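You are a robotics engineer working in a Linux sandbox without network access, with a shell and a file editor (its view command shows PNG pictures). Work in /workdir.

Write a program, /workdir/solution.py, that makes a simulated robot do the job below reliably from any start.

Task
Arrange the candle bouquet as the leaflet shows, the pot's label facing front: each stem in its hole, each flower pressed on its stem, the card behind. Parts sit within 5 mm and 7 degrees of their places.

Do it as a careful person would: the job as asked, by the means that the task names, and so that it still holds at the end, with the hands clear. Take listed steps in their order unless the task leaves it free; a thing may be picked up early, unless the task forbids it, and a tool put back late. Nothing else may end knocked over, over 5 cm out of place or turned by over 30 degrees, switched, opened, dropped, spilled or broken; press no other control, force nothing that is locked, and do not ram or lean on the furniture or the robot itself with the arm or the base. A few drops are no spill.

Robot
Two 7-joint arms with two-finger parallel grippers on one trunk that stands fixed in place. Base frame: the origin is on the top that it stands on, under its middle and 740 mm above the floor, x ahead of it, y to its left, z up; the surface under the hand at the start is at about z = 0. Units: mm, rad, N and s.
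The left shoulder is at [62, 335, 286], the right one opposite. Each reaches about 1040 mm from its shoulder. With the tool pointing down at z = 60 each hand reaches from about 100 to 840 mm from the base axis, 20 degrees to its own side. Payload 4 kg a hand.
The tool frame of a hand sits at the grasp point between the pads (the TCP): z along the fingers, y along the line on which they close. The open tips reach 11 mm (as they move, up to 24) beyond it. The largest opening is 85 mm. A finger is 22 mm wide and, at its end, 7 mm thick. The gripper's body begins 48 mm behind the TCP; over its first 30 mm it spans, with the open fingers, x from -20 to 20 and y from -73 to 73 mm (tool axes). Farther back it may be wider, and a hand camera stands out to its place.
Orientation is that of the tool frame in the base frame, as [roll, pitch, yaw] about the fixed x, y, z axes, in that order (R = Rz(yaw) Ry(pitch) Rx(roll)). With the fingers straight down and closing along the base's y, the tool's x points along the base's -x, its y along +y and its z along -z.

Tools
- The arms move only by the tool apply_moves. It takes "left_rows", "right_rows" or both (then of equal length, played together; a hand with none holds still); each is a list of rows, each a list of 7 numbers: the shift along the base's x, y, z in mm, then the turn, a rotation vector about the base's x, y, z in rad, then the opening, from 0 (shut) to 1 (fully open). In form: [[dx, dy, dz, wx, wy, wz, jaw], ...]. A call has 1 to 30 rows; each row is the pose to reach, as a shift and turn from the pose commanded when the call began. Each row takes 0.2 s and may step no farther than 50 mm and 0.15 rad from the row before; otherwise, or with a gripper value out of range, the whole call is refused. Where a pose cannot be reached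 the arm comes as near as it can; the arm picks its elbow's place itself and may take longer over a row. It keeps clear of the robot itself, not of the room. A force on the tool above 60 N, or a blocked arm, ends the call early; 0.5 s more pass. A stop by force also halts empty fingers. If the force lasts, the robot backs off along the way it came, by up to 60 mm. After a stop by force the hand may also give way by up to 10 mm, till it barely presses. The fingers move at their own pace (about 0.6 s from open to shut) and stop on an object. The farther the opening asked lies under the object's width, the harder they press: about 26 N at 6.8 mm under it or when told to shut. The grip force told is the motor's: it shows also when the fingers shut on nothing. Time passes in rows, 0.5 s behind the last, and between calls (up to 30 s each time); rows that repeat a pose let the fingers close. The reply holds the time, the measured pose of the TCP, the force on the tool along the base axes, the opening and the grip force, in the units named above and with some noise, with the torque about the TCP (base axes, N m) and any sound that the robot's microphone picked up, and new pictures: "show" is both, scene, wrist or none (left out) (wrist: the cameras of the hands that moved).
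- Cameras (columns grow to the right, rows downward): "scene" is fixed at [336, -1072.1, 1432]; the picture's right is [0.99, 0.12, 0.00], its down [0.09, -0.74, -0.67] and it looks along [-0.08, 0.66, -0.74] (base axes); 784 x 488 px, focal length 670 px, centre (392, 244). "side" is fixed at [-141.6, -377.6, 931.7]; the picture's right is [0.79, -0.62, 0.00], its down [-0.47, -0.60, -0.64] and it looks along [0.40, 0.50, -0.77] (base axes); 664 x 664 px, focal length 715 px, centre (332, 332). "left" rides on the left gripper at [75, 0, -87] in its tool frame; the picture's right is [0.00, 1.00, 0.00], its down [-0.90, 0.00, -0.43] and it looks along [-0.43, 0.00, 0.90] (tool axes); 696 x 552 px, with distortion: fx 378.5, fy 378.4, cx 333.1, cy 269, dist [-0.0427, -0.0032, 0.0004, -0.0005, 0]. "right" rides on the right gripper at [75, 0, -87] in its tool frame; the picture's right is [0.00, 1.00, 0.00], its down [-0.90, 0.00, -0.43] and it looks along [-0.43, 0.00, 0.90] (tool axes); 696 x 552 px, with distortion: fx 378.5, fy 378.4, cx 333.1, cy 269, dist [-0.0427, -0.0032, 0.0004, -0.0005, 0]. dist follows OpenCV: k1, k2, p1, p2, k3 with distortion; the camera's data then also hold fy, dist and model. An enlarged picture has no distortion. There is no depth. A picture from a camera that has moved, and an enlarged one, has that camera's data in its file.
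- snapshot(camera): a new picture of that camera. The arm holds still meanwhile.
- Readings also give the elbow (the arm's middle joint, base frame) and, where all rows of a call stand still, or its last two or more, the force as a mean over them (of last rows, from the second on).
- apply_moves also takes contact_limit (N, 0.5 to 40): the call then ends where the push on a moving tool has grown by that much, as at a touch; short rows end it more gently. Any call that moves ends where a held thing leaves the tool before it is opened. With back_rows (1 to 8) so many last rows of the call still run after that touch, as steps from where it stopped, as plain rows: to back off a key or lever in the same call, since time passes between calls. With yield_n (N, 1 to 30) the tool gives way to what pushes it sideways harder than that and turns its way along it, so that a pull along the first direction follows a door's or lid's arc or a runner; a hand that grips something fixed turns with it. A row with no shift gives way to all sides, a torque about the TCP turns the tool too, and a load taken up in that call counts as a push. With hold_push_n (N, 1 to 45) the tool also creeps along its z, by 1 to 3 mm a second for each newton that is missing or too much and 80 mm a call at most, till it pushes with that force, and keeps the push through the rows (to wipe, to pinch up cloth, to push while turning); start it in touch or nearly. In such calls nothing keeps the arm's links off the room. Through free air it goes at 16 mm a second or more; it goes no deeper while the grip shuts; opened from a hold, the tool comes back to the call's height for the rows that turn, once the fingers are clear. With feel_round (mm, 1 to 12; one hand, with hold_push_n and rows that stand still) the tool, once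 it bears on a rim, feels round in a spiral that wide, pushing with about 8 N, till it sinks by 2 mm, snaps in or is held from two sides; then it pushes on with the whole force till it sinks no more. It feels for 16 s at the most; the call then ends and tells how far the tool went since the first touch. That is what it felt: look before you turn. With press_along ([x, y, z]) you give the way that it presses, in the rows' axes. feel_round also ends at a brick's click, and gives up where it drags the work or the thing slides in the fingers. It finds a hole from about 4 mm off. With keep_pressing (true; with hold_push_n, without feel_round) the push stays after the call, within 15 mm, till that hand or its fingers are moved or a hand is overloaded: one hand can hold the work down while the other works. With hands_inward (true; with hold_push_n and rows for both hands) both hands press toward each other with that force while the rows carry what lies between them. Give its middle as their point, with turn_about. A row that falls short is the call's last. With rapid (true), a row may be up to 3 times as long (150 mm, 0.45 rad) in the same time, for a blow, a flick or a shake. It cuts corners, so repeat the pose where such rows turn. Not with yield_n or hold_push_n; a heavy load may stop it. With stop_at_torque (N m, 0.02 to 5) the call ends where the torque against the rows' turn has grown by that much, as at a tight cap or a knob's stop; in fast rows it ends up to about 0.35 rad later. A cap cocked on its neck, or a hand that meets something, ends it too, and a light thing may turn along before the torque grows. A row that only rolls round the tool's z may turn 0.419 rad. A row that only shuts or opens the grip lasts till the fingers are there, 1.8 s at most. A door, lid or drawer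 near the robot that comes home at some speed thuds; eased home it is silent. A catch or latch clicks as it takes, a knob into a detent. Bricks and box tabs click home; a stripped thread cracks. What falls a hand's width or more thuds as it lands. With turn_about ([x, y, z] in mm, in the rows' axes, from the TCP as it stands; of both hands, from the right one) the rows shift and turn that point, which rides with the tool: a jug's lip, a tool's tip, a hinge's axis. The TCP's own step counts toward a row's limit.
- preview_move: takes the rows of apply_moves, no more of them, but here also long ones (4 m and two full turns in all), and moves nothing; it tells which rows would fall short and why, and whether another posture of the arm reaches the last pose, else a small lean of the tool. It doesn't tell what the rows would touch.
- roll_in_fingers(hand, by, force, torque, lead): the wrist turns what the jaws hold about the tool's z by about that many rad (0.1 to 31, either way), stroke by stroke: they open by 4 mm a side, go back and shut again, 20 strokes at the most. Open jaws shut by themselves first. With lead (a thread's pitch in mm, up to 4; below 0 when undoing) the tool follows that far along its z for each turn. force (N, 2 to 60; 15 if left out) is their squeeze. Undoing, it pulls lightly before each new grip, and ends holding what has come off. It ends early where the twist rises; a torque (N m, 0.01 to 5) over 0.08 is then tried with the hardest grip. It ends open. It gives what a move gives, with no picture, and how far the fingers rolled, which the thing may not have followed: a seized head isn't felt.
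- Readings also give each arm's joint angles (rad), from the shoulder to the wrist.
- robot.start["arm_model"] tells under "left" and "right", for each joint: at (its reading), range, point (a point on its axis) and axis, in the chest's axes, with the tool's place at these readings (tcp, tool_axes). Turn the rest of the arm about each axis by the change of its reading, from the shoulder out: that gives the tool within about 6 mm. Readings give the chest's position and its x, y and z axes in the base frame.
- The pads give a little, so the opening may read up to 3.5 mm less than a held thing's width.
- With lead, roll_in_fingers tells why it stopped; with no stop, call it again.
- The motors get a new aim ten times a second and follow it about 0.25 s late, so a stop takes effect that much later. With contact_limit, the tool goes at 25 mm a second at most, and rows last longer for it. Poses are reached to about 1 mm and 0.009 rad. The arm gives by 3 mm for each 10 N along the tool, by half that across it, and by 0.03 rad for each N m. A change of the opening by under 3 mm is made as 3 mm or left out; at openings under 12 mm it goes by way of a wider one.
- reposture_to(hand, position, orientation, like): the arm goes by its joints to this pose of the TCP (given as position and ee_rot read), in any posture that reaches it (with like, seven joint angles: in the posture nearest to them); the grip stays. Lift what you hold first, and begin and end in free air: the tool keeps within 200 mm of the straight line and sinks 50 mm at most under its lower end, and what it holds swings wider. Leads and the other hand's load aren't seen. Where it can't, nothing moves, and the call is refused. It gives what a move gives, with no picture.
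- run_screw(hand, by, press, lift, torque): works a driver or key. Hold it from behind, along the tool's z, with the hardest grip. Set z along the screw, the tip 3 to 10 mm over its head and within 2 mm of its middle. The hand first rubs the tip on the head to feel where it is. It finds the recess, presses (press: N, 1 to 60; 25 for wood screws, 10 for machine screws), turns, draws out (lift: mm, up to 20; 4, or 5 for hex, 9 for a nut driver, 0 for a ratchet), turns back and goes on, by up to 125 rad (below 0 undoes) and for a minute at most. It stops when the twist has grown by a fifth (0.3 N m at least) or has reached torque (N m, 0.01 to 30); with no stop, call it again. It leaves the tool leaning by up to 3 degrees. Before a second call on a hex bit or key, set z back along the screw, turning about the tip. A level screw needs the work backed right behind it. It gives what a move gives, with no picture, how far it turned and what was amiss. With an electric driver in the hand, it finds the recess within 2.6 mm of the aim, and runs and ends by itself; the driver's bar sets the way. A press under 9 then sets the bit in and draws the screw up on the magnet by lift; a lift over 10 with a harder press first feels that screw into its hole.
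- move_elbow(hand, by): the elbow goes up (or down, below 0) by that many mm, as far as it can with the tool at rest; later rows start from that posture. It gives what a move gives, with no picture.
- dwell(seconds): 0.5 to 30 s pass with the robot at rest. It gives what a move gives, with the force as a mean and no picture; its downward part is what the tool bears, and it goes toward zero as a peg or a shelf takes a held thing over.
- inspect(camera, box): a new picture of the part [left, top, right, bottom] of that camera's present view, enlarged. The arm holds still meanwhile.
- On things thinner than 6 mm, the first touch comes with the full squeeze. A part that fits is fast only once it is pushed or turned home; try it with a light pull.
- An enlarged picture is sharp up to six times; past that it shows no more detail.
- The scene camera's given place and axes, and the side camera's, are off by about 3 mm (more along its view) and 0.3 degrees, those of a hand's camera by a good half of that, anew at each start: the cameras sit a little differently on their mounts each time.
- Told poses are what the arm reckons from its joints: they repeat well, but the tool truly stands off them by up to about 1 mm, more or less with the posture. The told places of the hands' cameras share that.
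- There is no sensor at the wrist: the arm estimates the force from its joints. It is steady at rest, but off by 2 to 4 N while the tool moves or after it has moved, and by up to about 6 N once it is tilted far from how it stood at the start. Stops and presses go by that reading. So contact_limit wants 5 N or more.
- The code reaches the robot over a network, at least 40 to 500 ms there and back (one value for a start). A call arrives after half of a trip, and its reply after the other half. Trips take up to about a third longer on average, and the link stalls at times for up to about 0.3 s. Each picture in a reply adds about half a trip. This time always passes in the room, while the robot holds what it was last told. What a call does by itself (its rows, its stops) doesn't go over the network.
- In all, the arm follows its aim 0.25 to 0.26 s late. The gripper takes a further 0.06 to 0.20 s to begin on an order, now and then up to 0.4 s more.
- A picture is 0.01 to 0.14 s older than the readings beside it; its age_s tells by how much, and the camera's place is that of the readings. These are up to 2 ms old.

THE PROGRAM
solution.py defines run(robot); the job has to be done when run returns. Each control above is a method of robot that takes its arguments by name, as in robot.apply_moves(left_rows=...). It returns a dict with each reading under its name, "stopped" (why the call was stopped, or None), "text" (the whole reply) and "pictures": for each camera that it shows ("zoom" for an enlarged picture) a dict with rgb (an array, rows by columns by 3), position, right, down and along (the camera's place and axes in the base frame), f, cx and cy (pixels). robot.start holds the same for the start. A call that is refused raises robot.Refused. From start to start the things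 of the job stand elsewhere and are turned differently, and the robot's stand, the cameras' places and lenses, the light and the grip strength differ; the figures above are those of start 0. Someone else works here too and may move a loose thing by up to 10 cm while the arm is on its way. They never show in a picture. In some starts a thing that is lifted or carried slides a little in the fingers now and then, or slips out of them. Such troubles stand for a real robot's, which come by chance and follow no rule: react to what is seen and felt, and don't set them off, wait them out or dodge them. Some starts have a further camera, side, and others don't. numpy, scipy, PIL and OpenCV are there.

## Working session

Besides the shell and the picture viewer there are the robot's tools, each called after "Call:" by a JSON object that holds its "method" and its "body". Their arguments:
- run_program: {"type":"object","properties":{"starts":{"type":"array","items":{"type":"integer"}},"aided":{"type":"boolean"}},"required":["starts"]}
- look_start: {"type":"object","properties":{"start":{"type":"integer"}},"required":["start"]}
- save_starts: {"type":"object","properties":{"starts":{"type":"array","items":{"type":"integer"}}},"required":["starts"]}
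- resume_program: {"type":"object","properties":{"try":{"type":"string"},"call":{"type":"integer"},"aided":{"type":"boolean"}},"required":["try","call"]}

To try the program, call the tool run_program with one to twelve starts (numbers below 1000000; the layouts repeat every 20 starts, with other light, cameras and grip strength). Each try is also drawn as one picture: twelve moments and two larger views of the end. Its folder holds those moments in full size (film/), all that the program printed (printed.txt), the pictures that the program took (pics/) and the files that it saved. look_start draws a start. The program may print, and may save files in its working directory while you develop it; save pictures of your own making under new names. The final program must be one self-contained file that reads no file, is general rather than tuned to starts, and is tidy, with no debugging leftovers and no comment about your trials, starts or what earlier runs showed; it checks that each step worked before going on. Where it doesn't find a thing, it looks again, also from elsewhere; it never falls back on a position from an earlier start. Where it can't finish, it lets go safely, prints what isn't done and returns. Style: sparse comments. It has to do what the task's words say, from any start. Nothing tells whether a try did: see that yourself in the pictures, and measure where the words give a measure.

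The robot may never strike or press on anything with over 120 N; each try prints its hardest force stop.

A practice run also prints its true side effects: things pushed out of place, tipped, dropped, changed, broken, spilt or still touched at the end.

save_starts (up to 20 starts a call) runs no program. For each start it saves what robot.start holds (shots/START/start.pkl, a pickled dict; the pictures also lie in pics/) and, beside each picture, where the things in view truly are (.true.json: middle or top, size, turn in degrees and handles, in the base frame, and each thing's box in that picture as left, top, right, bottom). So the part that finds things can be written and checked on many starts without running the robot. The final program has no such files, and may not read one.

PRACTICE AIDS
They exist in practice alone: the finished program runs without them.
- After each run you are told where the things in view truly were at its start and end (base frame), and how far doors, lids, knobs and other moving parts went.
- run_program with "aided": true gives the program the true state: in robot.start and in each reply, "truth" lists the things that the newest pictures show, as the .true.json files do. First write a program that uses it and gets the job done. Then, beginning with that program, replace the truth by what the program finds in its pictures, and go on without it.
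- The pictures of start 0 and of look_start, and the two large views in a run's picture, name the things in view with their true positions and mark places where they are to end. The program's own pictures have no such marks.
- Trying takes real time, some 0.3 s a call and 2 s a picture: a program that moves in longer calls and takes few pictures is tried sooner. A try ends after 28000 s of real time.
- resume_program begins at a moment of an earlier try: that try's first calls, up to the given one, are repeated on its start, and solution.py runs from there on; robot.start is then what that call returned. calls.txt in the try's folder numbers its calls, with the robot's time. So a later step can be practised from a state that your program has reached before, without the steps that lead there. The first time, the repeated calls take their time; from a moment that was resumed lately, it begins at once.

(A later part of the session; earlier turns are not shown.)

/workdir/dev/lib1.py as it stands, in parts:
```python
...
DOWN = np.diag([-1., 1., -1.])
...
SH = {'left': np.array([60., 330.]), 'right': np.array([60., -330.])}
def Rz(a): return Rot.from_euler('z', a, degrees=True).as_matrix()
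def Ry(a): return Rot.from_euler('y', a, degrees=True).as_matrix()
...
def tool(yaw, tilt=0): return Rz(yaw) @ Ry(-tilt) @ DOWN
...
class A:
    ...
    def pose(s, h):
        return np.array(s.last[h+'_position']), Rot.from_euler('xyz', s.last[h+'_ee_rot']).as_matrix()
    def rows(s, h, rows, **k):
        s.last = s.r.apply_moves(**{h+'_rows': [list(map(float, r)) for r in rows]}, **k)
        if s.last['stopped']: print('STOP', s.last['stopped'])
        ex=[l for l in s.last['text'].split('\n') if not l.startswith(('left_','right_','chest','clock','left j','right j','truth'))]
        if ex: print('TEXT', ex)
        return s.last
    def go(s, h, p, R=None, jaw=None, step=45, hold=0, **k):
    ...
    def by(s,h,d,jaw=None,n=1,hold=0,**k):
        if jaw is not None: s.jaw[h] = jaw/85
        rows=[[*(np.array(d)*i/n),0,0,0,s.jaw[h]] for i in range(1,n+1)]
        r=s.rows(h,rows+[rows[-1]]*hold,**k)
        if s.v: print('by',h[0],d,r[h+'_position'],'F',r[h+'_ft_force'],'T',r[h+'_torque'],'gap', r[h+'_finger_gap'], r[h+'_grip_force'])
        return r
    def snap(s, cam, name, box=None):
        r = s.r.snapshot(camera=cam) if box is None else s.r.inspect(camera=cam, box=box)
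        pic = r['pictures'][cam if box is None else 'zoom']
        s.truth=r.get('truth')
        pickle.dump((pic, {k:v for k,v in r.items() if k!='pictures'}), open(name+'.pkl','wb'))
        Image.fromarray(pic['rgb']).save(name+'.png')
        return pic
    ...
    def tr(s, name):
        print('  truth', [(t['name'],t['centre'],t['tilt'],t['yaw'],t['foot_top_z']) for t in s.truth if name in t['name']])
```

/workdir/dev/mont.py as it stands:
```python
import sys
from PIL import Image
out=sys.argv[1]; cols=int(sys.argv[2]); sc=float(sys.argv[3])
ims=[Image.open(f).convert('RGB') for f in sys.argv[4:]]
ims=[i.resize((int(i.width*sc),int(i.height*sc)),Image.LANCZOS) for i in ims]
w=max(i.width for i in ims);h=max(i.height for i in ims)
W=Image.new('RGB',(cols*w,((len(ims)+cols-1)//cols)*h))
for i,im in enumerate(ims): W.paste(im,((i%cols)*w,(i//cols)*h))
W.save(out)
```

Call:
{"method": "run_program", "body": {"starts": [5]}}

```text
start 5: the program ran to its end; ended at 84 s after 47 calls; force stops 0; side effects: none; picture: runs/005_start5/film.png
truly, at the start (base frame, mm): long stem middle [488.0, 120.0, 78.0], turned -90.0 degrees; medium stem middle [389.0, 121.0, 63.0], turned -90.0 degrees; medium stem middle [439.0, 121.0, 63.0], turned -90.0 degrees; short stem middle [290.0, 120.0, 48.0], turned -90.0 degrees; short stem middle [240.0, 120.0, 48.0], turned -90.0 degrees; short stem middle [340.0, 120.0, 48.0], turned -90.0 degrees; card pick middle [367.0, 228.0, 98.0], turned -90.0 degrees; wax rose middle [365.0, -370.0, 49.0], turned -90.0 degrees; wax tulip middle [460.0, -370.0, 51.0], turned -90.0 degrees; wax tulip middle [270.0, -275.0, 51.0], turned -90.0 degrees; wax daisy middle [270.0, -370.0, 45.0], turned -90.0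 degrees; wax rose middle [460.0, -275.0, 49.0], turned -90.0 degrees; wax daisy middle [365.0, -275.0, 45.0], turned -90.0 degrees; flower pot middle [365.0, -70.0, 44.0], turned -90.0 degrees; bouquet leaflet middle [639.0, -98.0, 133.0], turned -90.0 degrees; pale work board middle [365.0, -70.0, 19.0], turned -90.0 degrees
truly, at the end (base frame, mm): long stem middle [488.0, 120.0, 78.0], turned -90.0 degrees; medium stem middle [389.0, 121.0, 63.0], turned -90.0 degrees; medium stem middle [439.0, 121.0, 63.0], turned -90.0 degrees; short stem middle [290.0, 120.0, 48.0], turned -90.0 degrees; short stem middle [240.0, 120.0, 48.0], turned -90.0 degrees; short stem middle [340.0, 120.0, 48.0], turned -90.0 degrees; card pick middle [368.0, 229.0, 98.0], turned -90.0 degrees; wax rose middle [365.0, -370.0, 49.0], turned -90.0 degrees; wax tulip middle [460.0, -370.0, 51.0], turned -90.0 degrees; wax tulip middle [270.0, -275.0, 51.0], turned -90.0 degrees; wax daisy middle [270.0, -370.0, 45.0], turned -90.0 degrees; wax rose middle [460.0, -275.0, 49.0], turned -90.0 degrees; wax daisy middle [365.0, -275.0, 45.0], turned -90.0 degrees; flower pot middle [365.0, -70.0, 44.0], turned -90.0 degrees; pale work board middle [365.0, -70.0, 19.0], turned -90.0 degrees; bouquet leaflet middle [639.0, -98.0, 133.0], turned -90.0 degrees
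rose 3
by r [0, 0, 0] [365.7, -370.6, 61.1] F [-1.6, 0.2, -2.2] T [-0.05, -0.35, -0.21] gap 45.1 0.1
by r [0, 0, 0] [365.7, -370.6, 61.2] F [-1.4, 0.1, -1.9] T [-0.08, -0.35, -0.21] gap 42.4 4.8
by r [0, 0, 0] [365.7, -370.6, 61.1] F [-1.5, 0.2, -2.1] T [-0.08, -0.36, -0.21] gap 60.5 0.0
rose 6
by r [0, 0, 0] [460.5, -274.3, 59.4] F [-1.2, 1.4, -0.3] T [-0.31, -0.35, -0.14] gap 45.1 0.0
by r [0, 0, 0] [460.6, -274.2, 59.7] F [-1.0, 1.9, 0.2] T [-0.33, -0.28, -0.14] gap 42.0 19.9
by r [0, 0, 0] [460.6, -274.2, 59.6] F [-1.0, 1.9, -0.2] T [-0.36, -0.26, -0.16] gap 60.5 0.0
tulip 3
by r [0, 0, 0] [459.7, -369.5, 59.8] F [-0.8, -1.1, -0.2] T [0.21, -0.32, 0.05] gap 37.2 0.1
by r [0, 0, 0] [459.8, -369.5, 59.9] F [-0.8, -0.9, -0.1] T [0.23, -0.32, 0.02] gap 34.9 9.8
by r [0, 0, 0] [459.8, -369.5, 59.9] F [-0.9, -1.2, -0.2] T [0.21, -0.33, 0.02] gap 60.5 0.1
tulip 6
by r [0, 0, 0] [270.9, -274.7, 60.3] F [-2.4, 1.6, -0.6] T [-0.33, -0.45, 0.04] gap 37.6 0.1
by r [0, 0, 0] [270.9, -274.7, 60.5] F [-1.7, 1.9, -0.1] T [-0.38, -0.38, 0.01] gap 33.6 21.4
by r [0, 0, 0] [270.9, -274.7, 60.5] F [-1.9, 2.0, -0.5] T [-0.37, -0.39, 0.0] gap 60.5 0.2
daisy 3
by r [0, 0, 0] [364.8, -274.7, 57.6] F [-1.7, 1.3, -1.1] T [-0.39, -0.23, -0.1] gap 46.4 0.1
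by r [0, 0, 0] [364.8, -274.7, 57.8] F [-1.7, 1.4, -0.4] T [-0.39, -0.24, -0.1] gap 43.7 12.1
by r [0, 0, 0] [364.8, -274.7, 57.7] F [-1.8, 1.3, -1.1] T [-0.39, -0.24, -0.11] gap 60.5 0.1
go r [ 400. -330.  300.] err [-0.1 -0.8 -0.5] [ 0.3  0.1 -0. ] F [-0.8, -1.1, -0.6] gap 60.5 0.1 q [-0.9  0.9 -1.9  1.8  0.8  1.7 -1. ]
go l [365. -70. 250.] err [-0.9 -0.2 -0.2] [ 0.2 -0.   0.2] F [-2.0, 4.1, 2.5] gap 85.3 0.1 q [ 0.8  0.5 -0.3  1.4  0.1  1.3 -2.6]
go l [ 365. -100.  200.] err [0.9 0.6 0.2] [ 0.1 -0.2 -0.1] F [0.1, -0.4, -0.5] gap 85.3 0.1 q [-0.3  1.  -1.2  2.1 -0.4 -0.1 -1.6]
go l [ 400.  -173.5  157.5] err [ 0.1 -0.3 -0.4] [-0.2  0.3 -0.1] F [-0.7, 0.9, -0.4] gap 85.3 0.1 q [-0.1  1.1 -1.1  1.9 -0.4 -0.1 -1.5]
```

```bash
cd /workdir; R=$(ls -d runs/* | tail -1); python3 dev/mont.py dev/m.png 2 0.9 $R/{side,daisy,rose,tulip}.png; head -22 $R/printed.txt | cut -c1-200
```

```text
rose 3
by r [0, 0, 0] [365.7, -370.6, 61.1] F [-1.6, 0.2, -2.2] T [-0.05, -0.35, -0.21] gap 45.1 0.1
by r [0, 0, 0] [365.7, -370.6, 61.2] F [-1.4, 0.1, -1.9] T [-0.08, -0.35, -0.21] gap 42.4 4.8
by r [0, 0, 0] [365.7, -370.6, 61.1] F [-1.5, 0.2, -2.1] T [-0.08, -0.36, -0.21] gap 60.5 0.0
rose 6
by r [0, 0, 0] [460.5, -274.3, 59.4] F [-1.2, 1.4, -0.3] T [-0.31, -0.35, -0.14] gap 45.1 0.0
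by r [0, 0, 0] [460.6, -274.2, 59.7] F [-1.0, 1.9, 0.2] T [-0.33, -0.28, -0.14] gap 42.0 19.9
by r [0, 0, 0] [460.6, -274.2, 59.6] F [-1.0, 1.9, -0.2] T [-0.36, -0.26, -0.16] gap 60.5 0.0
tulip 3
by r [0, 0, 0] [459.7, -369.5, 59.8] F [-0.8, -1.1, -0.2] T [0.21, -0.32, 0.05] gap 37.2 0.1
by r [0, 0, 0] [459.8, -369.5, 59.9] F [-0.8, -0.9, -0.1] T [0.23, -0.32, 0.02] gap 34.9 9.8
by r [0, 0, 0] [459.8, -369.5, 59.9] F [-0.9, -1.2, -0.2] T [0.21, -0.33, 0.02] gap 60.5 0.1
tulip 6
by r [0, 0, 0] [270.9, -274.7, 60.3] F [-2.4, 1.6, -0.6] T [-0.33, -0.45, 0.04] gap 37.6 0.1
by r [0, 0, 0] [270.9, -274.7, 60.5] F [-1.7, 1.9, -0.1] T [-0.38, -0.38, 0.01] gap 33.6 21.4
by r [0, 0, 0] [270.9, -274.7, 60.5] F [-1.9, 2.0, -0.5] T [-0.37, -0.39, 0.0] gap 60.5 0.2
daisy 3
by r [0, 0, 0] [364.8, -274.7, 57.6] F [-1.7, 1.3, -1.1] T [-0.39, -0.23, -0.1] gap 46.4 0.1
by r [0, 0, 0] [364.8, -274.7, 57.8] F [-1.7, 1.4, -0.4] T [-0.39, -0.24, -0.1] gap 43.7 12.1
by r [0, 0, 0] [364.8, -274.7, 57.7] F [-1.8, 1.3, -1.1] T [-0.39, -0.24, -0.11] gap 60.5 0.1
go r [ 400. -330.  300.] err [-0.1 -0.8 -0.5] [ 0.3  0.1 -0. ] F [-0.8, -1.1, -0.6] gap 60.5 0.1 q [-0.9  0.9 -1.9  1.8  0.8  1.7 -1. ]
go l [365. -70. 250.] err [-0.9 -0.2 -0.2] [ 0.2 -0.   0.2] F [-2.0, 4.1, 2.5] gap 85.3 0.1 q [ 0.8  0.5 -0.3  1.4  0.1  1.3 -2.6]
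```

View /workdir/dev/m.png

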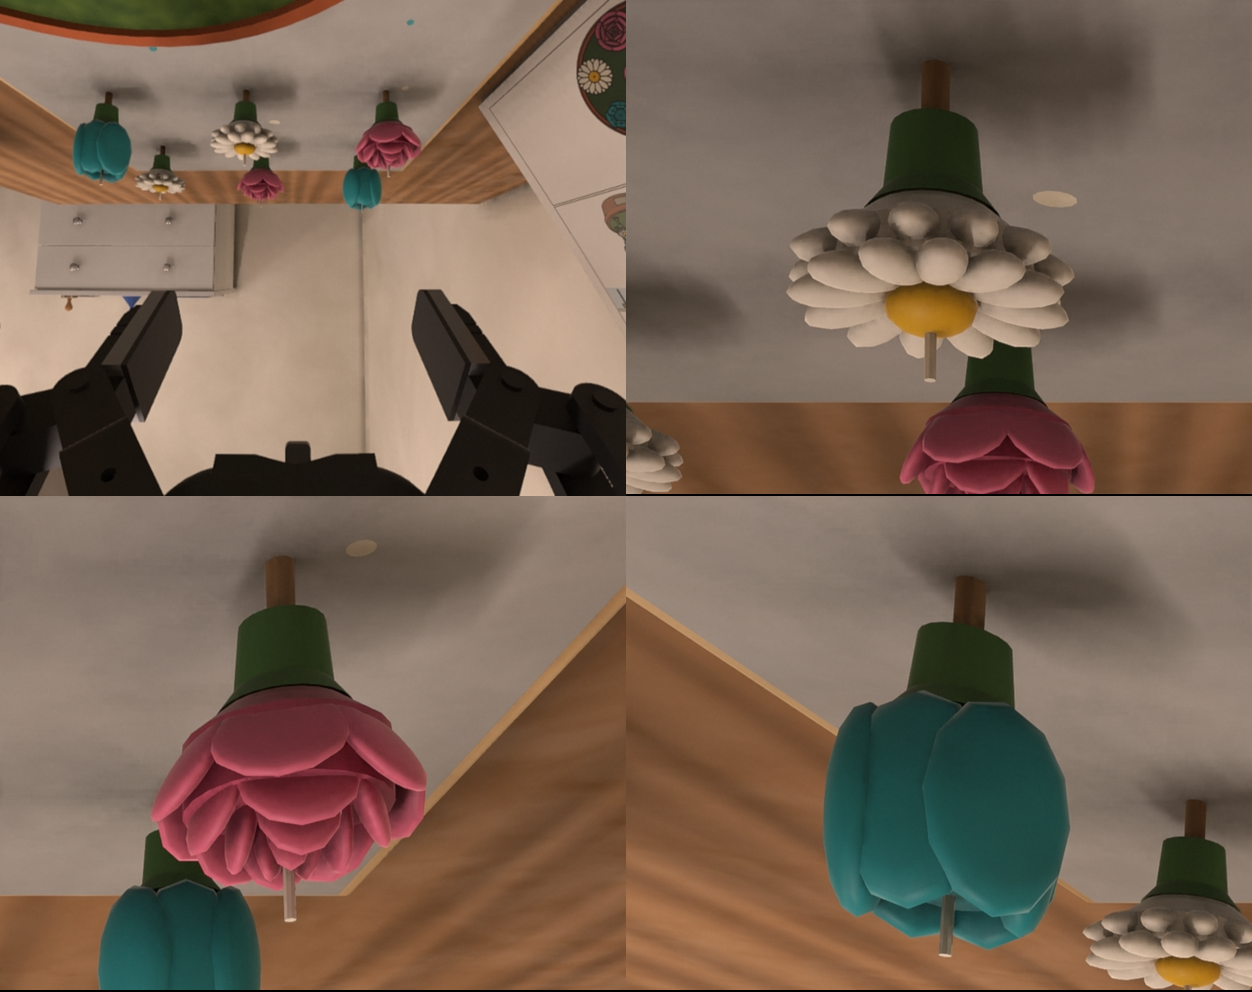

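```bash
cd /workdir; cat dev/lib1.py > solution.py; cat >> solution.py <<'E'
def run(robot):
    a = A(robot)
    P=np.array([365.,-70,0])
    L,R='left','right'
    a.v=False
    a.go(R,[400,-330,320],tool(180))
    a.go(L,[330,120,300],tool(180),jaw=30)
    hole=lambda k: P+56*np.array([np.cos(np.radians(k)),np.sin(np.radians(k)),0])
    for x,k in ((240,180),(290,120),(340,240)):
        a.go(L,[x,120,180]); a.go(L,[x,120,77]); a.go(L,[x,120,77])
        a.by(L,[0,0,0],jaw=0,hold=3)
        a.go(L,[x,120,200])
        H=hole(k)
        a.go(L,H+[0,0,200]); a.go(L,H+[0,0,148]); a.go(L,H+[0,0,148])
        a.v=True
        a.by(L,[0,0,-50],n=10,contact_limit=8)
        a.v=False
        a.by(L,[0,0,0],jaw=30,hold=2)
        a.go(L,H+[0,0,200])
    a.go(L,[330,200,300])
    fl=[('rose',(0,-300),42.5,62,180,180),('daisy',(0,-205),44,60,120,210),('daisy',(-95,-300),44,60,240,150)]
    for n,o,w,z,k,yaw in fl:
        F=P+[*o,0]
        tilt=-15 if o[0]<0 else 0
        Rt=Rz(yaw)@Ry(tilt)@DOWN if False else tool(yaw,-tilt)
        a.v=True; print(n)
        a.go(R,F+[0,0,200],Rt,jaw=60)
        a.v=False
        a.go(R,F+[0,0,z],Rt);a.go(R,F+[0,0,z],Rt)
        a.by(R,[0,0,0],jaw=w+2,hold=1)
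        a.v=True
        a.by(R,[0,0,0],jaw=w-5,hold=4)
        a.v=False
        a.go(R,F+[0,0,90],Rt);a.go(R,F+[0,0,220],Rt)
        H=hole(k)
        a.go(R,H+[0,0,220],Rt); a.go(R,H+[0,0,z-24+112],Rt); a.go(R,H+[0,0,z-24+112],Rt)
        a.snap(R,f'over{k}'); a.tr(n); a.tr('short')
        a.v=True
        for i in range(18):
            r=a.by(R,[0,0,-1.5] if i else [0,0,-4],hold=2)
            if r['right_ft_force'][2]>22: break
        a.v=False
        a.snap(R,f'on{k}'); a.tr(n)
        a.by(R,[0,0,0],jaw=56,hold=2)
        a.by(R,[0,0,80],n=4); a.snap(R,f'off{k}'); a.tr(n); a.tr('short')
E
```

```text
(no output)
```

Call:
{"method": "run_program", "body": {"starts": [5], "aided": true}}

```text
start 5: the program ran to its end; ended at 209 s after 134 calls; force stops 0; side effects: none; picture: runs/006_start5/film.png
truly, at the start (base frame, mm): long stem middle [488.0, 120.0, 78.0], turned -90.0 degrees; medium stem middle [389.0, 121.0, 63.0], turned -90.0 degrees; medium stem middle [439.0, 121.0, 63.0], turned -90.0 degrees; short stem middle [290.0, 120.0, 48.0], turned -90.0 degrees; short stem middle [240.0, 120.0, 48.0], turned -90.0 degrees; short stem middle [340.0, 120.0, 48.0], turned -90.0 degrees; card pick middle [367.0, 228.0, 98.0], turned -90.0 degrees; wax rose middle [365.0, -370.0, 49.0], turned -90.0 degrees; wax tulip middle [460.0, -370.0, 51.0], turned -90.0 degrees; wax tulip middle [270.0, -275.0, 51.0], turned -90.0 degrees; wax daisy middle [270.0, -370.0, 45.0], turned -90.0 degrees; wax rose middle [460.0, -275.0, 49.0], turned -90.0 degrees; wax daisy middle [365.0, -275.0, 45.0], turned -90.0 degrees; flower pot middle [365.0, -70.0, 44.0], turned -90.0 degrees; bouquet leaflet middle [639.0, -98.0, 133.0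], turned -90.0 degrees; pale work board middle [365.0, -70.0, 19.0], turned -90.0 degrees
truly, at the end (base frame, mm): long stem middle [488.0, 120.0, 78.0], turned -90.0 degrees; medium stem middle [390.0, 120.0, 63.0], turned -90.0 degrees; medium stem middle [440.0, 120.0, 63.0], turned -90.0 degrees; short stem middle [338.0, -21.0, 73.0], turned -87.0 degrees; short stem middle [309.0, -70.0, 73.0], turned -90.0 degrees; short stem middle [337.0, -118.0, 73.0], turned -91.0 degrees; card pick middle [371.0, 228.0, 97.0], turned -91.0 degrees; wax rose middle [311.0, -306.0, 31.0], turned -41.0 degrees; wax tulip middle [460.0, -370.0, 51.0], turned -90.0 degrees; wax tulip middle [267.0, -275.0, 51.0], turned -94.0 degrees; wax daisy middle [336.0, -118.0, 118.0], turned -90.0 degrees; wax rose middle [460.0, -275.0, 49.0], turned -90.0 degrees; wax daisy middle [339.0, -21.0, 118.0], turned -75.0 degrees; flower pot middle [365.0, -70.0, 44.0], turned -90.0 degrees; pale work board middle [365.0, -70.0, 19.0], turned -90.0 degrees; bouquet leaflet middle [639.0, -98.0, 133.0], turned -90.0 degrees
r [-1.2 -0.6 -1.3] [ 0.1  0.1 -0.4] F [-1.9, 0.9, -1.4] gap 60.9 0.0 q [-0.8  0.2 -0.6  2.1  0.   1.1 -0.3]
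by r [0, 0, 0] [270.6, -370.6, 60.9] F [-2.8, -1.5, -0.8] T [0.13, -0.48, -0.11] gap 43.7 19.3
  truth [('wax daisy', [336.0, -118.0, 132.0], 1, -90.0, [111.0, 153.0]), ('wax daisy', [339.0, -21.0, 118.0], 2, -75.0, [96.0, 139.0])]
  truth [('short stem', [338.0, -21.0, 73.0], 2, -87.0, [38.0, 108.0]), ('short stem', [309.0, -70.0, 73.0], 0, -90.0, [38.0, 108.0]), ('short stem', [337.0, -119.0, 73.0], 0, -91.0, [38.0, 108.0])]
by r [0, 0, -4] [337.1, -118.2, 144.1] F [-1.0, -1.0, -2.6] T [0.12, -0.01, 0.17] gap 44.1 21.5
by r [0, 0, -1.5] [337.2, -118.5, 143.0] F [-1.7, -0.6, -1.5] T [0.26, -0.43, -0.01] gap 44.1 21.0
by r [0, 0, -1.5] [337.4, -118.4, 141.0] F [-1.6, -0.1, -2.9] T [0.1, -0.24, -0.11] gap 44.1 21.3
by r [0, 0, -1.5] [337.2, -118.5, 139.8] F [-1.6, 1.2, -1.5] T [-0.1, -0.23, -0.06] gap 44.1 20.8
by r [0, 0, -1.5] [337.2, -118.6, 137.9] F [-3.2, -1.2, -0.3] T [0.2, -0.51, -0.15] gap 44.1 21.6
by r [0, 0, -1.5] [337.1, -118.6, 136.8] F [-1.9, -1.2, 0.1] T [0.2, -0.19, -0.09] gap 44.1 21.0
by r [0, 0, -1.5] [337.2, -118.5, 135.0] F [-1.1, 0.2, 1.5] T [0.11, -0.25, -0.15] gap 44.1 21.2
by r [0, 0, -1.5] [337.3, -118.5, 134.8] F [-1.4, 0.5, 2.1] T [0.05, -0.24, -0.18] gap 44.1 21.5
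by r [0, 0, -1.5] [337.9, -118.1, 134.4] F [-0.7, -0.2, 6.2] T [0.09, -0.06, -0.15] gap 44.1 21.2
TEXT ['heard: snap']
by r [0, 0, -1.5] [337.7, -118.2, 133.5] F [-0.6, 0.6, 7.0] T [-0.04, -0.02, 0.02] gap 44.1 21.1
by r [0, 0, -1.5] [337.7, -118.3, 133.5] F [-0.7, 0.3, 9.3] T [0.0, -0.05, 0.01] gap 44.1 22.0
by r [0, 0, -1.5] [338.1, -117.9, 133.3] F [-1.5, 0.0, 16.3] T [-0.11, -0.14, -0.02] gap 44.1 21.2
by r [0, 0, -1.5] [338.3, -117.8, 133.2] F [-1.7, -0.2, 18.6] T [-0.12, -0.11, -0.02] gap 44.1 21.5
by r [0, 0, -1.5] [338.5, -117.6, 133.1] F [-2.0, -0.4, 21.1] T [-0.13, -0.08, -0.03] gap 44.1 22.4
by r [0, 0, -1.5] [338.6, -117.7, 132.4] F [-0.7, -0.3, 22.6] T [-0.07, -0.07, -0.04] gap 44.3 21.1
  truth [('wax daisy', [338.0, -117.0, 117.0], 1, -90.0, [96.0, 138.0]), ('wax daisy', [339.0, -21.0, 118.0], 2, -75.0, [96.0, 139.0])]
  truth [('wax daisy', [336.0, -118.0, 118.0], 2, -90.0, [96.0, 139.0]), ('wax daisy', [339.0, -21.0, 118.0], 2, -75.0, [96.0, 139.0])]
  truth [('short stem', [338.0, -21.0, 73.0], 2, -87.0, [38.0, 108.0]), ('short stem', [309.0, -70.0, 73.0], 0, -90.0, [38.0, 108.0]), ('short stem', [337.0, -118.0, 73.0], 1, -91.0, [38.0, 108.0])]
```

```bash
cd /workdir; R=$(ls -d runs/* | tail -1); python3 dev/mont.py dev/m.png 3 0.7 $R/{over180,on180,off180,over120,on120,off240}.png; cat $R/printed.txt | sed 's/ T \[[^]]*\]//' | cut -c1-200
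```

```text
by l [0, 0, -50] [308.7, -70.1, 101.2] F [-1.7, 1.2, 8.0] gap 6.7 38.9
STOP stopped in row 10 (left hand): the force on the tool changed by as much as was asked; the commanded pose now lies on the row's line, as far along as the tool got
TEXT ["stopped in row 10 (left hand): the force on the tool changed by as much as was asked; the commanded pose now lies on the row's line, as far along as the tool got"]
by l [0, 0, -50] [337.0, -21.2, 102.0] F [-1.9, 1.5, 3.5] gap 6.7 38.8
by l [0, 0, -50] [337.7, -118.9, 101.6] F [-1.8, 0.9, 6.5] gap 6.7 38.9
rose
go r [ 365. -370.  200.] err [-0.2 -0.2 -0.3] [ 0.   0.1 -0.1] F [-0.3, 0.1, -0.4] gap 60.1 0.2 q [-0.4  0.2 -0.3  2.1  0.1  0.9  0.1]
by r [0, 0, 0] [364.8, -370.5, 62.2] F [-1.9, -0.9, 0.0] gap 42.0 19.0
STOP stopped in row 4 (right hand): the held thing left the tool; the commanded pose is now the measured one
TEXT ['heard: thud', 'stopped in row 4 (right hand): the held thing left the tool; the commanded pose is now the measured one']
  truth [('wax rose', [310.0, -307.0, 31.0], 60, -46.0, [-6.0, 69.0]), ('wax rose', [460.0, -275.0, 49.0], 0, -90.0, [24.0, 73.0])]
  truth [('short stem', [337.0, -21.0, 73.0], 0, -90.0, [38.0, 108.0]), ('short stem', [309.0, -70.0, 73.0], 0, -90.0, [38.0, 108.0]), ('short stem', [337.0, -119.0, 73.0], 0, -91.0, [38.0, 108.0])]
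by r [0, 0, -4] [308.9, -69.5, 146.4] F [-1.5, -0.5, -1.0] gap 37.6 0.0
by r [0, 0, -1.5] [309.0, -69.5, 145.4] F [-1.1, -0.3, -1.2] gap 37.6 0.0
by r [0, 0, -1.5] [309.0, -69.5, 143.2] F [-0.8, -0.3, -1.8] gap 37.6 0.0
by r [0, 0, -1.5] [309.1, -69.6, 142.3] F [-0.3, 0.5, -1.4] gap 37.6 0.0
by r [0, 0, -1.5] [309.2, -69.7, 140.2] F [0.0, -0.2, -1.3] gap 37.6 0.1
by r [0, 0, -1.5] [309.1, -69.4, 139.3] F [-0.6, 0.7, -0.7] gap 37.6 0.1
by r [0, 0, -1.5] [309.0, -69.8, 137.4] F [-0.7, 0.2, -1.7] gap 37.6 0.0
by r [0, 0, -1.5] [309.1, -69.8, 136.4] F [-0.3, -1.6, -1.3] gap 37.6 0.1
by r [0, 0, -1.5] [309.2, -69.7, 134.2] F [-2.0, 0.4, -2.2] gap 37.6 0.0
by r [0, 0, -1.5] [309.1, -69.8, 133.2] F [-2.2, -0.2, -1.8] gap 37.6 0.1
by r [0, 0, -1.5] [309.2, -69.9, 130.9] F [-2.3, -0.2, -0.6] gap 37.6 0.0
by r [0, 0, -1.5] [309.3, -69.6, 130.0] F [-2.0, -0.1, -1.1] gap 37.6 0.0
by r [0, 0, -1.5] [309.1, -69.8, 127.9] F [-2.1, -2.2, -2.2] gap 37.6 0.1
by r [0, 0, -1.5] [309.1, -69.5, 127.0] F [-0.8, -1.6, -1.5] gap 37.6 0.2
by r [0, 0, -1.5] [309.2, -69.8, 125.9] F [-1.8, 0.1, -0.4] gap 37.6 0.0
by r [0, 0, -1.5] [309.2, -69.7, 123.9] F [-2.2, -1.1, -1.3] gap 37.6 0.1
by r [0, 0, -1.5] [309.0, -69.8, 122.9] F [-1.6, -0.8, -1.7] gap 37.6 0.0
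by r [0, 0, -1.5] [309.1, -69.5, 121.0] F [-1.6, -1.6, -0.2] gap 37.6 0.0
  truth [('wax rose', [310.0, -307.0, 31.0], 60, -46.0, [-6.0, 69.0]), ('wax rose', [460.0, -275.0, 49.0], 0, -90.0, [24.0, 73.0])]
  truth [('wax rose', [310.0, -307.0, 31.0], 60, -46.0, [-6.0, 69.0]), ('wax rose', [460.0, -275.0, 49.0], 0, -90.0, [24.0, 73.0])]
  truth [('short stem', [337.0, -21.0, 73.0], 0, -90.0, [38.0, 108.0]), ('short stem', [309.0, -70.0, 73.0], 0, -90.0, [38.0, 108.0]), ('short stem', [337.0, -119.0, 73.0], 0, -91.0, [38.0, 108.0])]
daisy
go r [ 365. -275.  200.] err [-0.8 -0.2 -1.2] [0.4 0.2 0.2] F [-0.2, 1.2, -1.3] gap 60.5 0.0 q [-0.6  0.3 -1.   2.1  0.3  0.9  0. ]
by r [0, 0, 0] [365.2, -275.1, 61.1] F [-3.1, -0.9, 1.5] gap 43.3 16.6
  truth [('wax daisy', [270.0, -370.0, 45.0], 0, -90.0, [24.0, 66.0]), ('wax daisy', [337.0, -21.0, 132.0], 0, -77.0, [111.0, 153.0])]
  truth [('short stem', [337.0, -21.0, 73.0], 0, -90.0, [38.0, 108.0]), ('short stem', [309.0, -70.0, 73.0], 0, -90.0, [38.0, 108.0]), ('short stem', [337.0, -119.0, 73.0], 0, -91.0, [38.0, 108.0])]
by r [0, 0, -4] [337.5, -21.2, 144.2] F [-1.7, 0.5, 0.2] gap 43.3 16.3
by r [0, 0, -1.5] [337.7, -21.0, 143.2] F [-1.8, -0.1, 0.0] gap 43.3 17.0
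by r [0, 0, -1.5] [337.4, -21.1, 141.4] F [-0.8, -0.3, -0.1] gap 43.3 16.5
by r [0, 0, -1.5] [337.6, -21.1, 140.2] F [-1.2, -0.4, -1.0] gap 43.3 16.6
by r [0, 0, -1.5] [337.5, -21.2, 138.4] F [-1.0, 0.7, -1.3] gap 43.3 16.3
by r [0, 0, -1.5] [337.4, -21.2, 137.1] F [-1.7, 0.0, -1.0] gap 43.3 16.5
by r [0, 0, -1.5] [337.5, -21.3, 135.6] F [-1.4, -1.3, 0.2] gap 43.3 16.4
by r [0, 0, -1.5] [337.5, -21.3, 135.3] F [-1.1, -1.2, 1.6] gap 43.3 16.3
by r [0, 0, -1.5] [337.7, -21.0, 134.8] F [-1.6, -1.9, 5.5] gap 43.3 17.0
TEXT ['heard: snap']
by r [0, 0, -1.5] [337.9, -21.0, 133.7] F [-2.1, -2.6, 7.0] gap 43.3 16.5
by r [0, 0, -1.5] [337.6, -21.0, 133.6] F [-1.5, -3.2, 8.9] gap 43.3 16.8
by r [0, 0, -1.5] [337.8, -20.5, 133.5] F [-1.7, -3.8, 13.1] gap 43.3 17.3
by r [0, 0, -1.5] [337.9, -19.7, 133.5] F [-1.3, -3.1, 15.6] gap 43.3 16.6
by r [0, 0, -1.5] [338.8, -19.3, 132.9] F [-1.4, -0.8, 15.9] gap 43.3 16.6
by r [0, 0, -1.5] [338.9, -18.4, 132.1] F [-1.5, -0.9, 16.6] gap 42.8 16.3
by r [0, 0, -1.5] [339.1, -18.6, 131.2] F [-2.2, -0.2, 17.1] gap 42.8 16.6
by r [0, 0, -1.5] [339.1, -18.4, 129.5] F [-1.7, -1.1, 17.3] gap 42.8 15.9
by r [0, 0, -1.5] [339.3, -18.1, 128.1] F [-1.4, -0.7, 18.2] gap 42.8 16.4
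  truth [('wax daisy', [270.0, -370.0, 45.0], 0, -90.0, [24.0, 66.0]), ('wax daisy', [339.0, -19.0, 117.0], 3, -75.0, [94.0, 139.0])]
  truth [('wax daisy', [270.0, -370.0, 45.0], 0, -90.0, [24.0, 66.0]), ('wax daisy', [339.0, -21.0, 118.0], 2, -75.0, [96.0, 139.0])]
  truth [('short stem', [338.0, -21.0, 73.0], 2, -87.0, [38.0, 108.0]), ('short stem', [309.0, -70.0, 73.0], 0, -90.0, [38.0, 108.0]), ('short stem', [337.0, -119.0, 73.0], 0, -91.0, [38.0, 108.0])]
daisy
go r [ 270. -370.  200.] err [-1.2 -0.6 -1.3] [ 0.1  0.1 -0.4] F [-1.9, 0.9, -1.4] gap 60.9 0.0 q [-0.8  0.2 -0.6  2.1  0.   1.1 -0.3]
by r [0, 0, 0] [270.6, -370.6, 60.9] F [-2.8, -1.5, -0.8] gap 43.7 19.3
  truth [('wax daisy', [336.0, -118.0, 132.0], 1, -90.0, [111.0, 153.0]), ('wax daisy', [339.0, -21.0, 118.0], 2, -75.0, [96.0, 139.0])]
  truth [('short stem', [338.0, -21.0, 73.0], 2, -87.0, [38.0, 108.0]), ('short stem', [309.0, -70.0, 73.0], 0, -90.0, [38.0, 108.0]), ('short stem', [337.0, -119.0, 73.0], 0, -91.0, [38.0, 108.0])]
by r [0, 0, -4] [337.1, -118.2, 144.1] F [-1.0, -1.0, -2.6] gap 44.1 21.5
by r [0, 0, -1.5] [337.2, -118.5, 143.0] F [-1.7, -0.6, -1.5] gap 44.1 21.0
by r [0, 0, -1.5] [337.4, -118.4, 141.0] F [-1.6, -0.1, -2.9] gap 44.1 21.3
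by r [0, 0, -1.5] [337.2, -118.5, 139.8] F [-1.6, 1.2, -1.5] gap 44.1 20.8
by r [0, 0, -1.5] [337.2, -118.6, 137.9] F [-3.2, -1.2, -0.3] gap 44.1 21.6
by r [0, 0, -1.5] [337.1, -118.6, 136.8] F [-1.9, -1.2, 0.1] gap 44.1 21.0
by r [0, 0, -1.5] [337.2, -118.5, 135.0] F [-1.1, 0.2, 1.5] gap 44.1 21.2
by r [0, 0, -1.5] [337.3, -118.5, 134.8] F [-1.4, 0.5, 2.1] gap 44.1 21.5
by r [0, 0, -1.5] [337.9, -118.1, 134.4] F [-0.7, -0.2, 6.2] gap 44.1 21.2
TEXT ['heard: snap']
by r [0, 0, -1.5] [337.7, -118.2, 133.5] F [-0.6, 0.6, 7.0] gap 44.1 21.1
by r [0, 0, -1.5] [337.7, -118.3, 133.5] F [-0.7, 0.3, 9.3] gap 44.1 22.0
by r [0, 0, -1.5] [338.1, -117.9, 133.3] F [-1.5, 0.0, 16.3] gap 44.1 21.2
by r [0, 0, -1.5] [338.3, -117.8, 133.2] F [-1.7, -0.2, 18.6] gap 44.1 21.5
by r [0, 0, -1.5] [338.5, -117.6, 133.1] F [-2.0, -0.4, 21.1] gap 44.1 22.4
by r [0, 0, -1.5] [338.6, -117.7, 132.4] F [-0.7, -0.3, 22.6] gap 44.3 21.1
  truth [('wax daisy', [338.0, -117.0, 117.0], 1, -90.0, [96.0, 138.0]), ('wax daisy', [339.0, -21.0, 118.0], 2, -75.0, [96.0, 139.0])]
  truth [('wax daisy', [336.0, -118.0, 118.0], 2, -90.0, [96.0, 139.0]), ('wax daisy', [339.0, -21.0, 118.0], 2, -75.0, [96.0, 139.0])]
  truth [('short stem', [338.0, -21.0, 73.0], 2, -87.0, [38.0, 108.0]), ('short stem', [309.0, -70.0, 73.0], 0, -90.0, [38.0, 108.0]), ('short stem', [337.0, -118.0, 73.0], 1, -91.0, [38.0, 108.0])]
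```

View /workdir/dev/m.png

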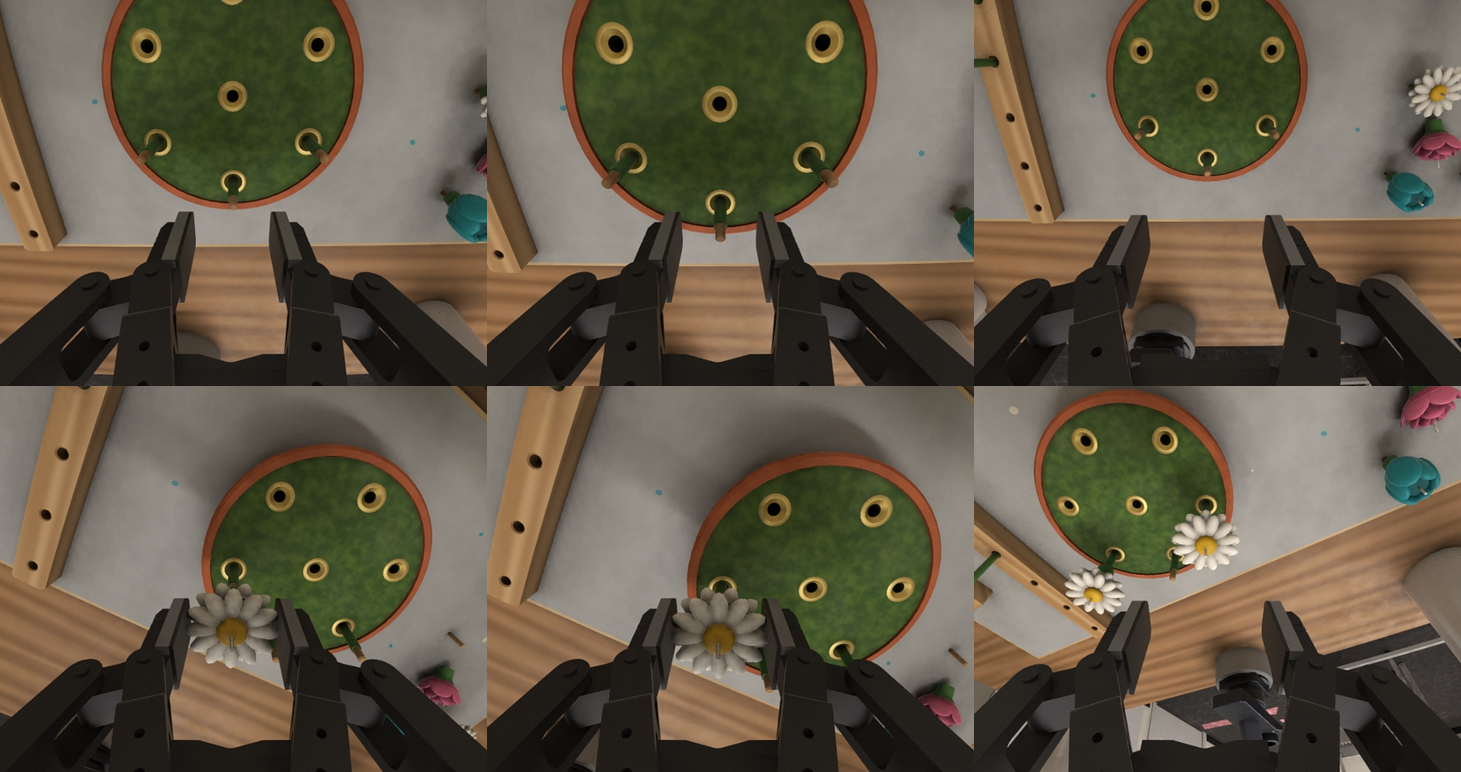

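```bash
cd /workdir; cat dev/lib1.py > solution.py; cat >> solution.py <<'E'
class Lost(Exception): pass
def run(robot):
    a = A(robot); a.v=False
    L,R='left','right'
    known={}
    def upd(r):
        for t in r.get('truth') or []:
            if t['name'] in ('flower pot','bouquet leaflet','pale work board'):
                k=(t['centre'],t['yaw'])
                if t['name'] in known and known[t['name']]!=k: print('MOVED',t['name'],known[t['name']],k,'t',r['clock'])
                known[t['name']]=k
    upd(robot.start)
    P=np.array([*known['flower pot'][0][:2],0.]); P0=P.copy()
    park={L:[330,P[1]+330,330],R:[330,P[1]-330,330]}
    for h in (R,L):
        a.go(h,[*a.pose(h)[0][:2],350]); a.go(h,park[h],tool(180))
    def look(h,name,near):
        r=robot.snapshot(camera=h); upd(r)
        c=[t for t in r['truth'] if name in t['name']]
        return min(c,key=lambda t:np.linalg.norm(np.array(t['centre'])-near)) if c else None
    def go(h,*x,**k):
        r=a.go(h,*x,**k)
        if r['stopped'] and 'left the tool' in r['stopped']: raise Lost
    jobs=[('short',(-125,190),180,180),('short',(-75,190),120,180),('short',(-25,190),240,180),
      ('rose',(0,-300),180,180),('daisy',(0,-205),120,210),('daisy',(-95,-300),240,150),
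      ('medium',(24,190),60,180),('medium',(74,190),300,180),('tulip',(95,-300),60,180),('tulip',(-95,-205),300,180),
      ('long',(123,190),None,90),('rose',(95,-205),None,270),('card',(2,298),0,90)]
    top=dict(short=108,medium=138,long=168)
    prev=None; stemtop={}
    for name,o,k,yaw in jobs:
        S=P0+[*o,0]; flower=name in('rose','daisy','tulip')
        h=R if flower else L
        near=np.linalg.norm(S[:2]-SH[h])<255
        tilt=0
        if near and flower: tilt=22
        elif near and name!='card': h=R
        if prev and prev!=h: a.go(prev,park[prev],tool(180))
        prev=h
        gz=dict(short=77,medium=103,long=133,card=176,rose=62,daisy=60,tulip=60)[name]
        foot=24 if flower else 13
        w=dict(rose=42.5,daisy=44,tulip=35).get(name)
        Rp=tool(180 if name=='long' else yaw,tilt); Rq=tool(yaw,tilt)
        try:
            go(h,S+[0,0,260],Rp,jaw=60 if flower else 30)
            go(h,S+[0,0,gz+70],Rp)
            t=look(h,name,S+[0,0,50])
            if np.linalg.norm(np.array(t['centre'][:2])-S[:2])>4: print('OFF',t)
            S=np.array([*t['centre'][:2],0.])
            go(h,S+[0,0,gz],Rp); go(h,S+[0,0,gz],Rp)
            if flower: a.by(h,[0,0,0],jaw=w+2,hold=1)
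            r=a.by(h,[0,0,0],jaw=w-5 if flower else 0,hold=4)
            g=(r[h+'_finger_gap'],r[h+'_grip_force'])
            go(h,S+[0,0,gz+35],Rp)
            hz=gz-foot+(200 if k in (None,0) else 165)
            go(h,S+[0,0,hz],Rp)
            H=P+(0 if k is None else 56*np.array([np.cos(np.radians(k)),np.sin(np.radians(k)),0]))
            go(h,H+[0,0,hz],Rq)
            t=look(h,name,a.pose(h)[0]-[0,0,20])
            P=np.array([*known['flower pot'][0][:2],0.])
            H=P+(0 if k is None else 56*np.array([np.cos(np.radians(k)),np.sin(np.radians(k)),0]))
            p=a.pose(h)[0]
            off=np.array([*t['centre'][:2],t['foot_top_z'][0]])-p+[0,0,gz-foot]
            print(name,h,'grip',g,'slide',np.round(off,0),'tilt',t['tilt'],'t',a.last['clock'])
            H=H-[off[0],off[1],off[2]]
            zf=stemtop.get(k,108)-12 if flower else 38
            if not flower: stemtop[k]=top.get(name,0)
            z0=zf+(16 if flower else 41)
            go(h,H+[0,0,z0+gz-foot],Rq); go(h,H+[0,0,z0+gz-foot],Rq)
            r=a.by(h,[0,0,zf-z0-(5 if flower else 0)],n=10,hold=1,contact_limit=15 if flower else 10)
            print('   end',round(r[h+'_position'][2]-(gz-foot)+off[2]-zf,1),r[h+'_ft_force'])
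            a.by(h,[0,0,0],jaw=w+10 if flower else 24,hold=2)
            go(h,H+[0,0,270],Rq)
        except Lost:
            print('LOST',name,'at',a.pose(h)[0],'from',S,'t',a.last['clock'])
            a.go(h,[*a.pose(h)[0][:2],300],jaw=85)
            r=robot.snapshot(camera=h); print([(t['name'],t['centre'],t['tilt'],t['yaw']) for t in r['truth'] if t['tilt']>10])
    a.go(prev,park[prev],tool(180))
E
sed -i "s/        if s.last\['stopped'\]: print('STOP', s.last\['stopped'\])//; s/if ex: print('TEXT', ex)/if ex and 'by as much' not in ex[-1] or len(ex)>1: print('TEXT', [e[:90] for e in ex])/" solution.py
```

```text
(no output)
```

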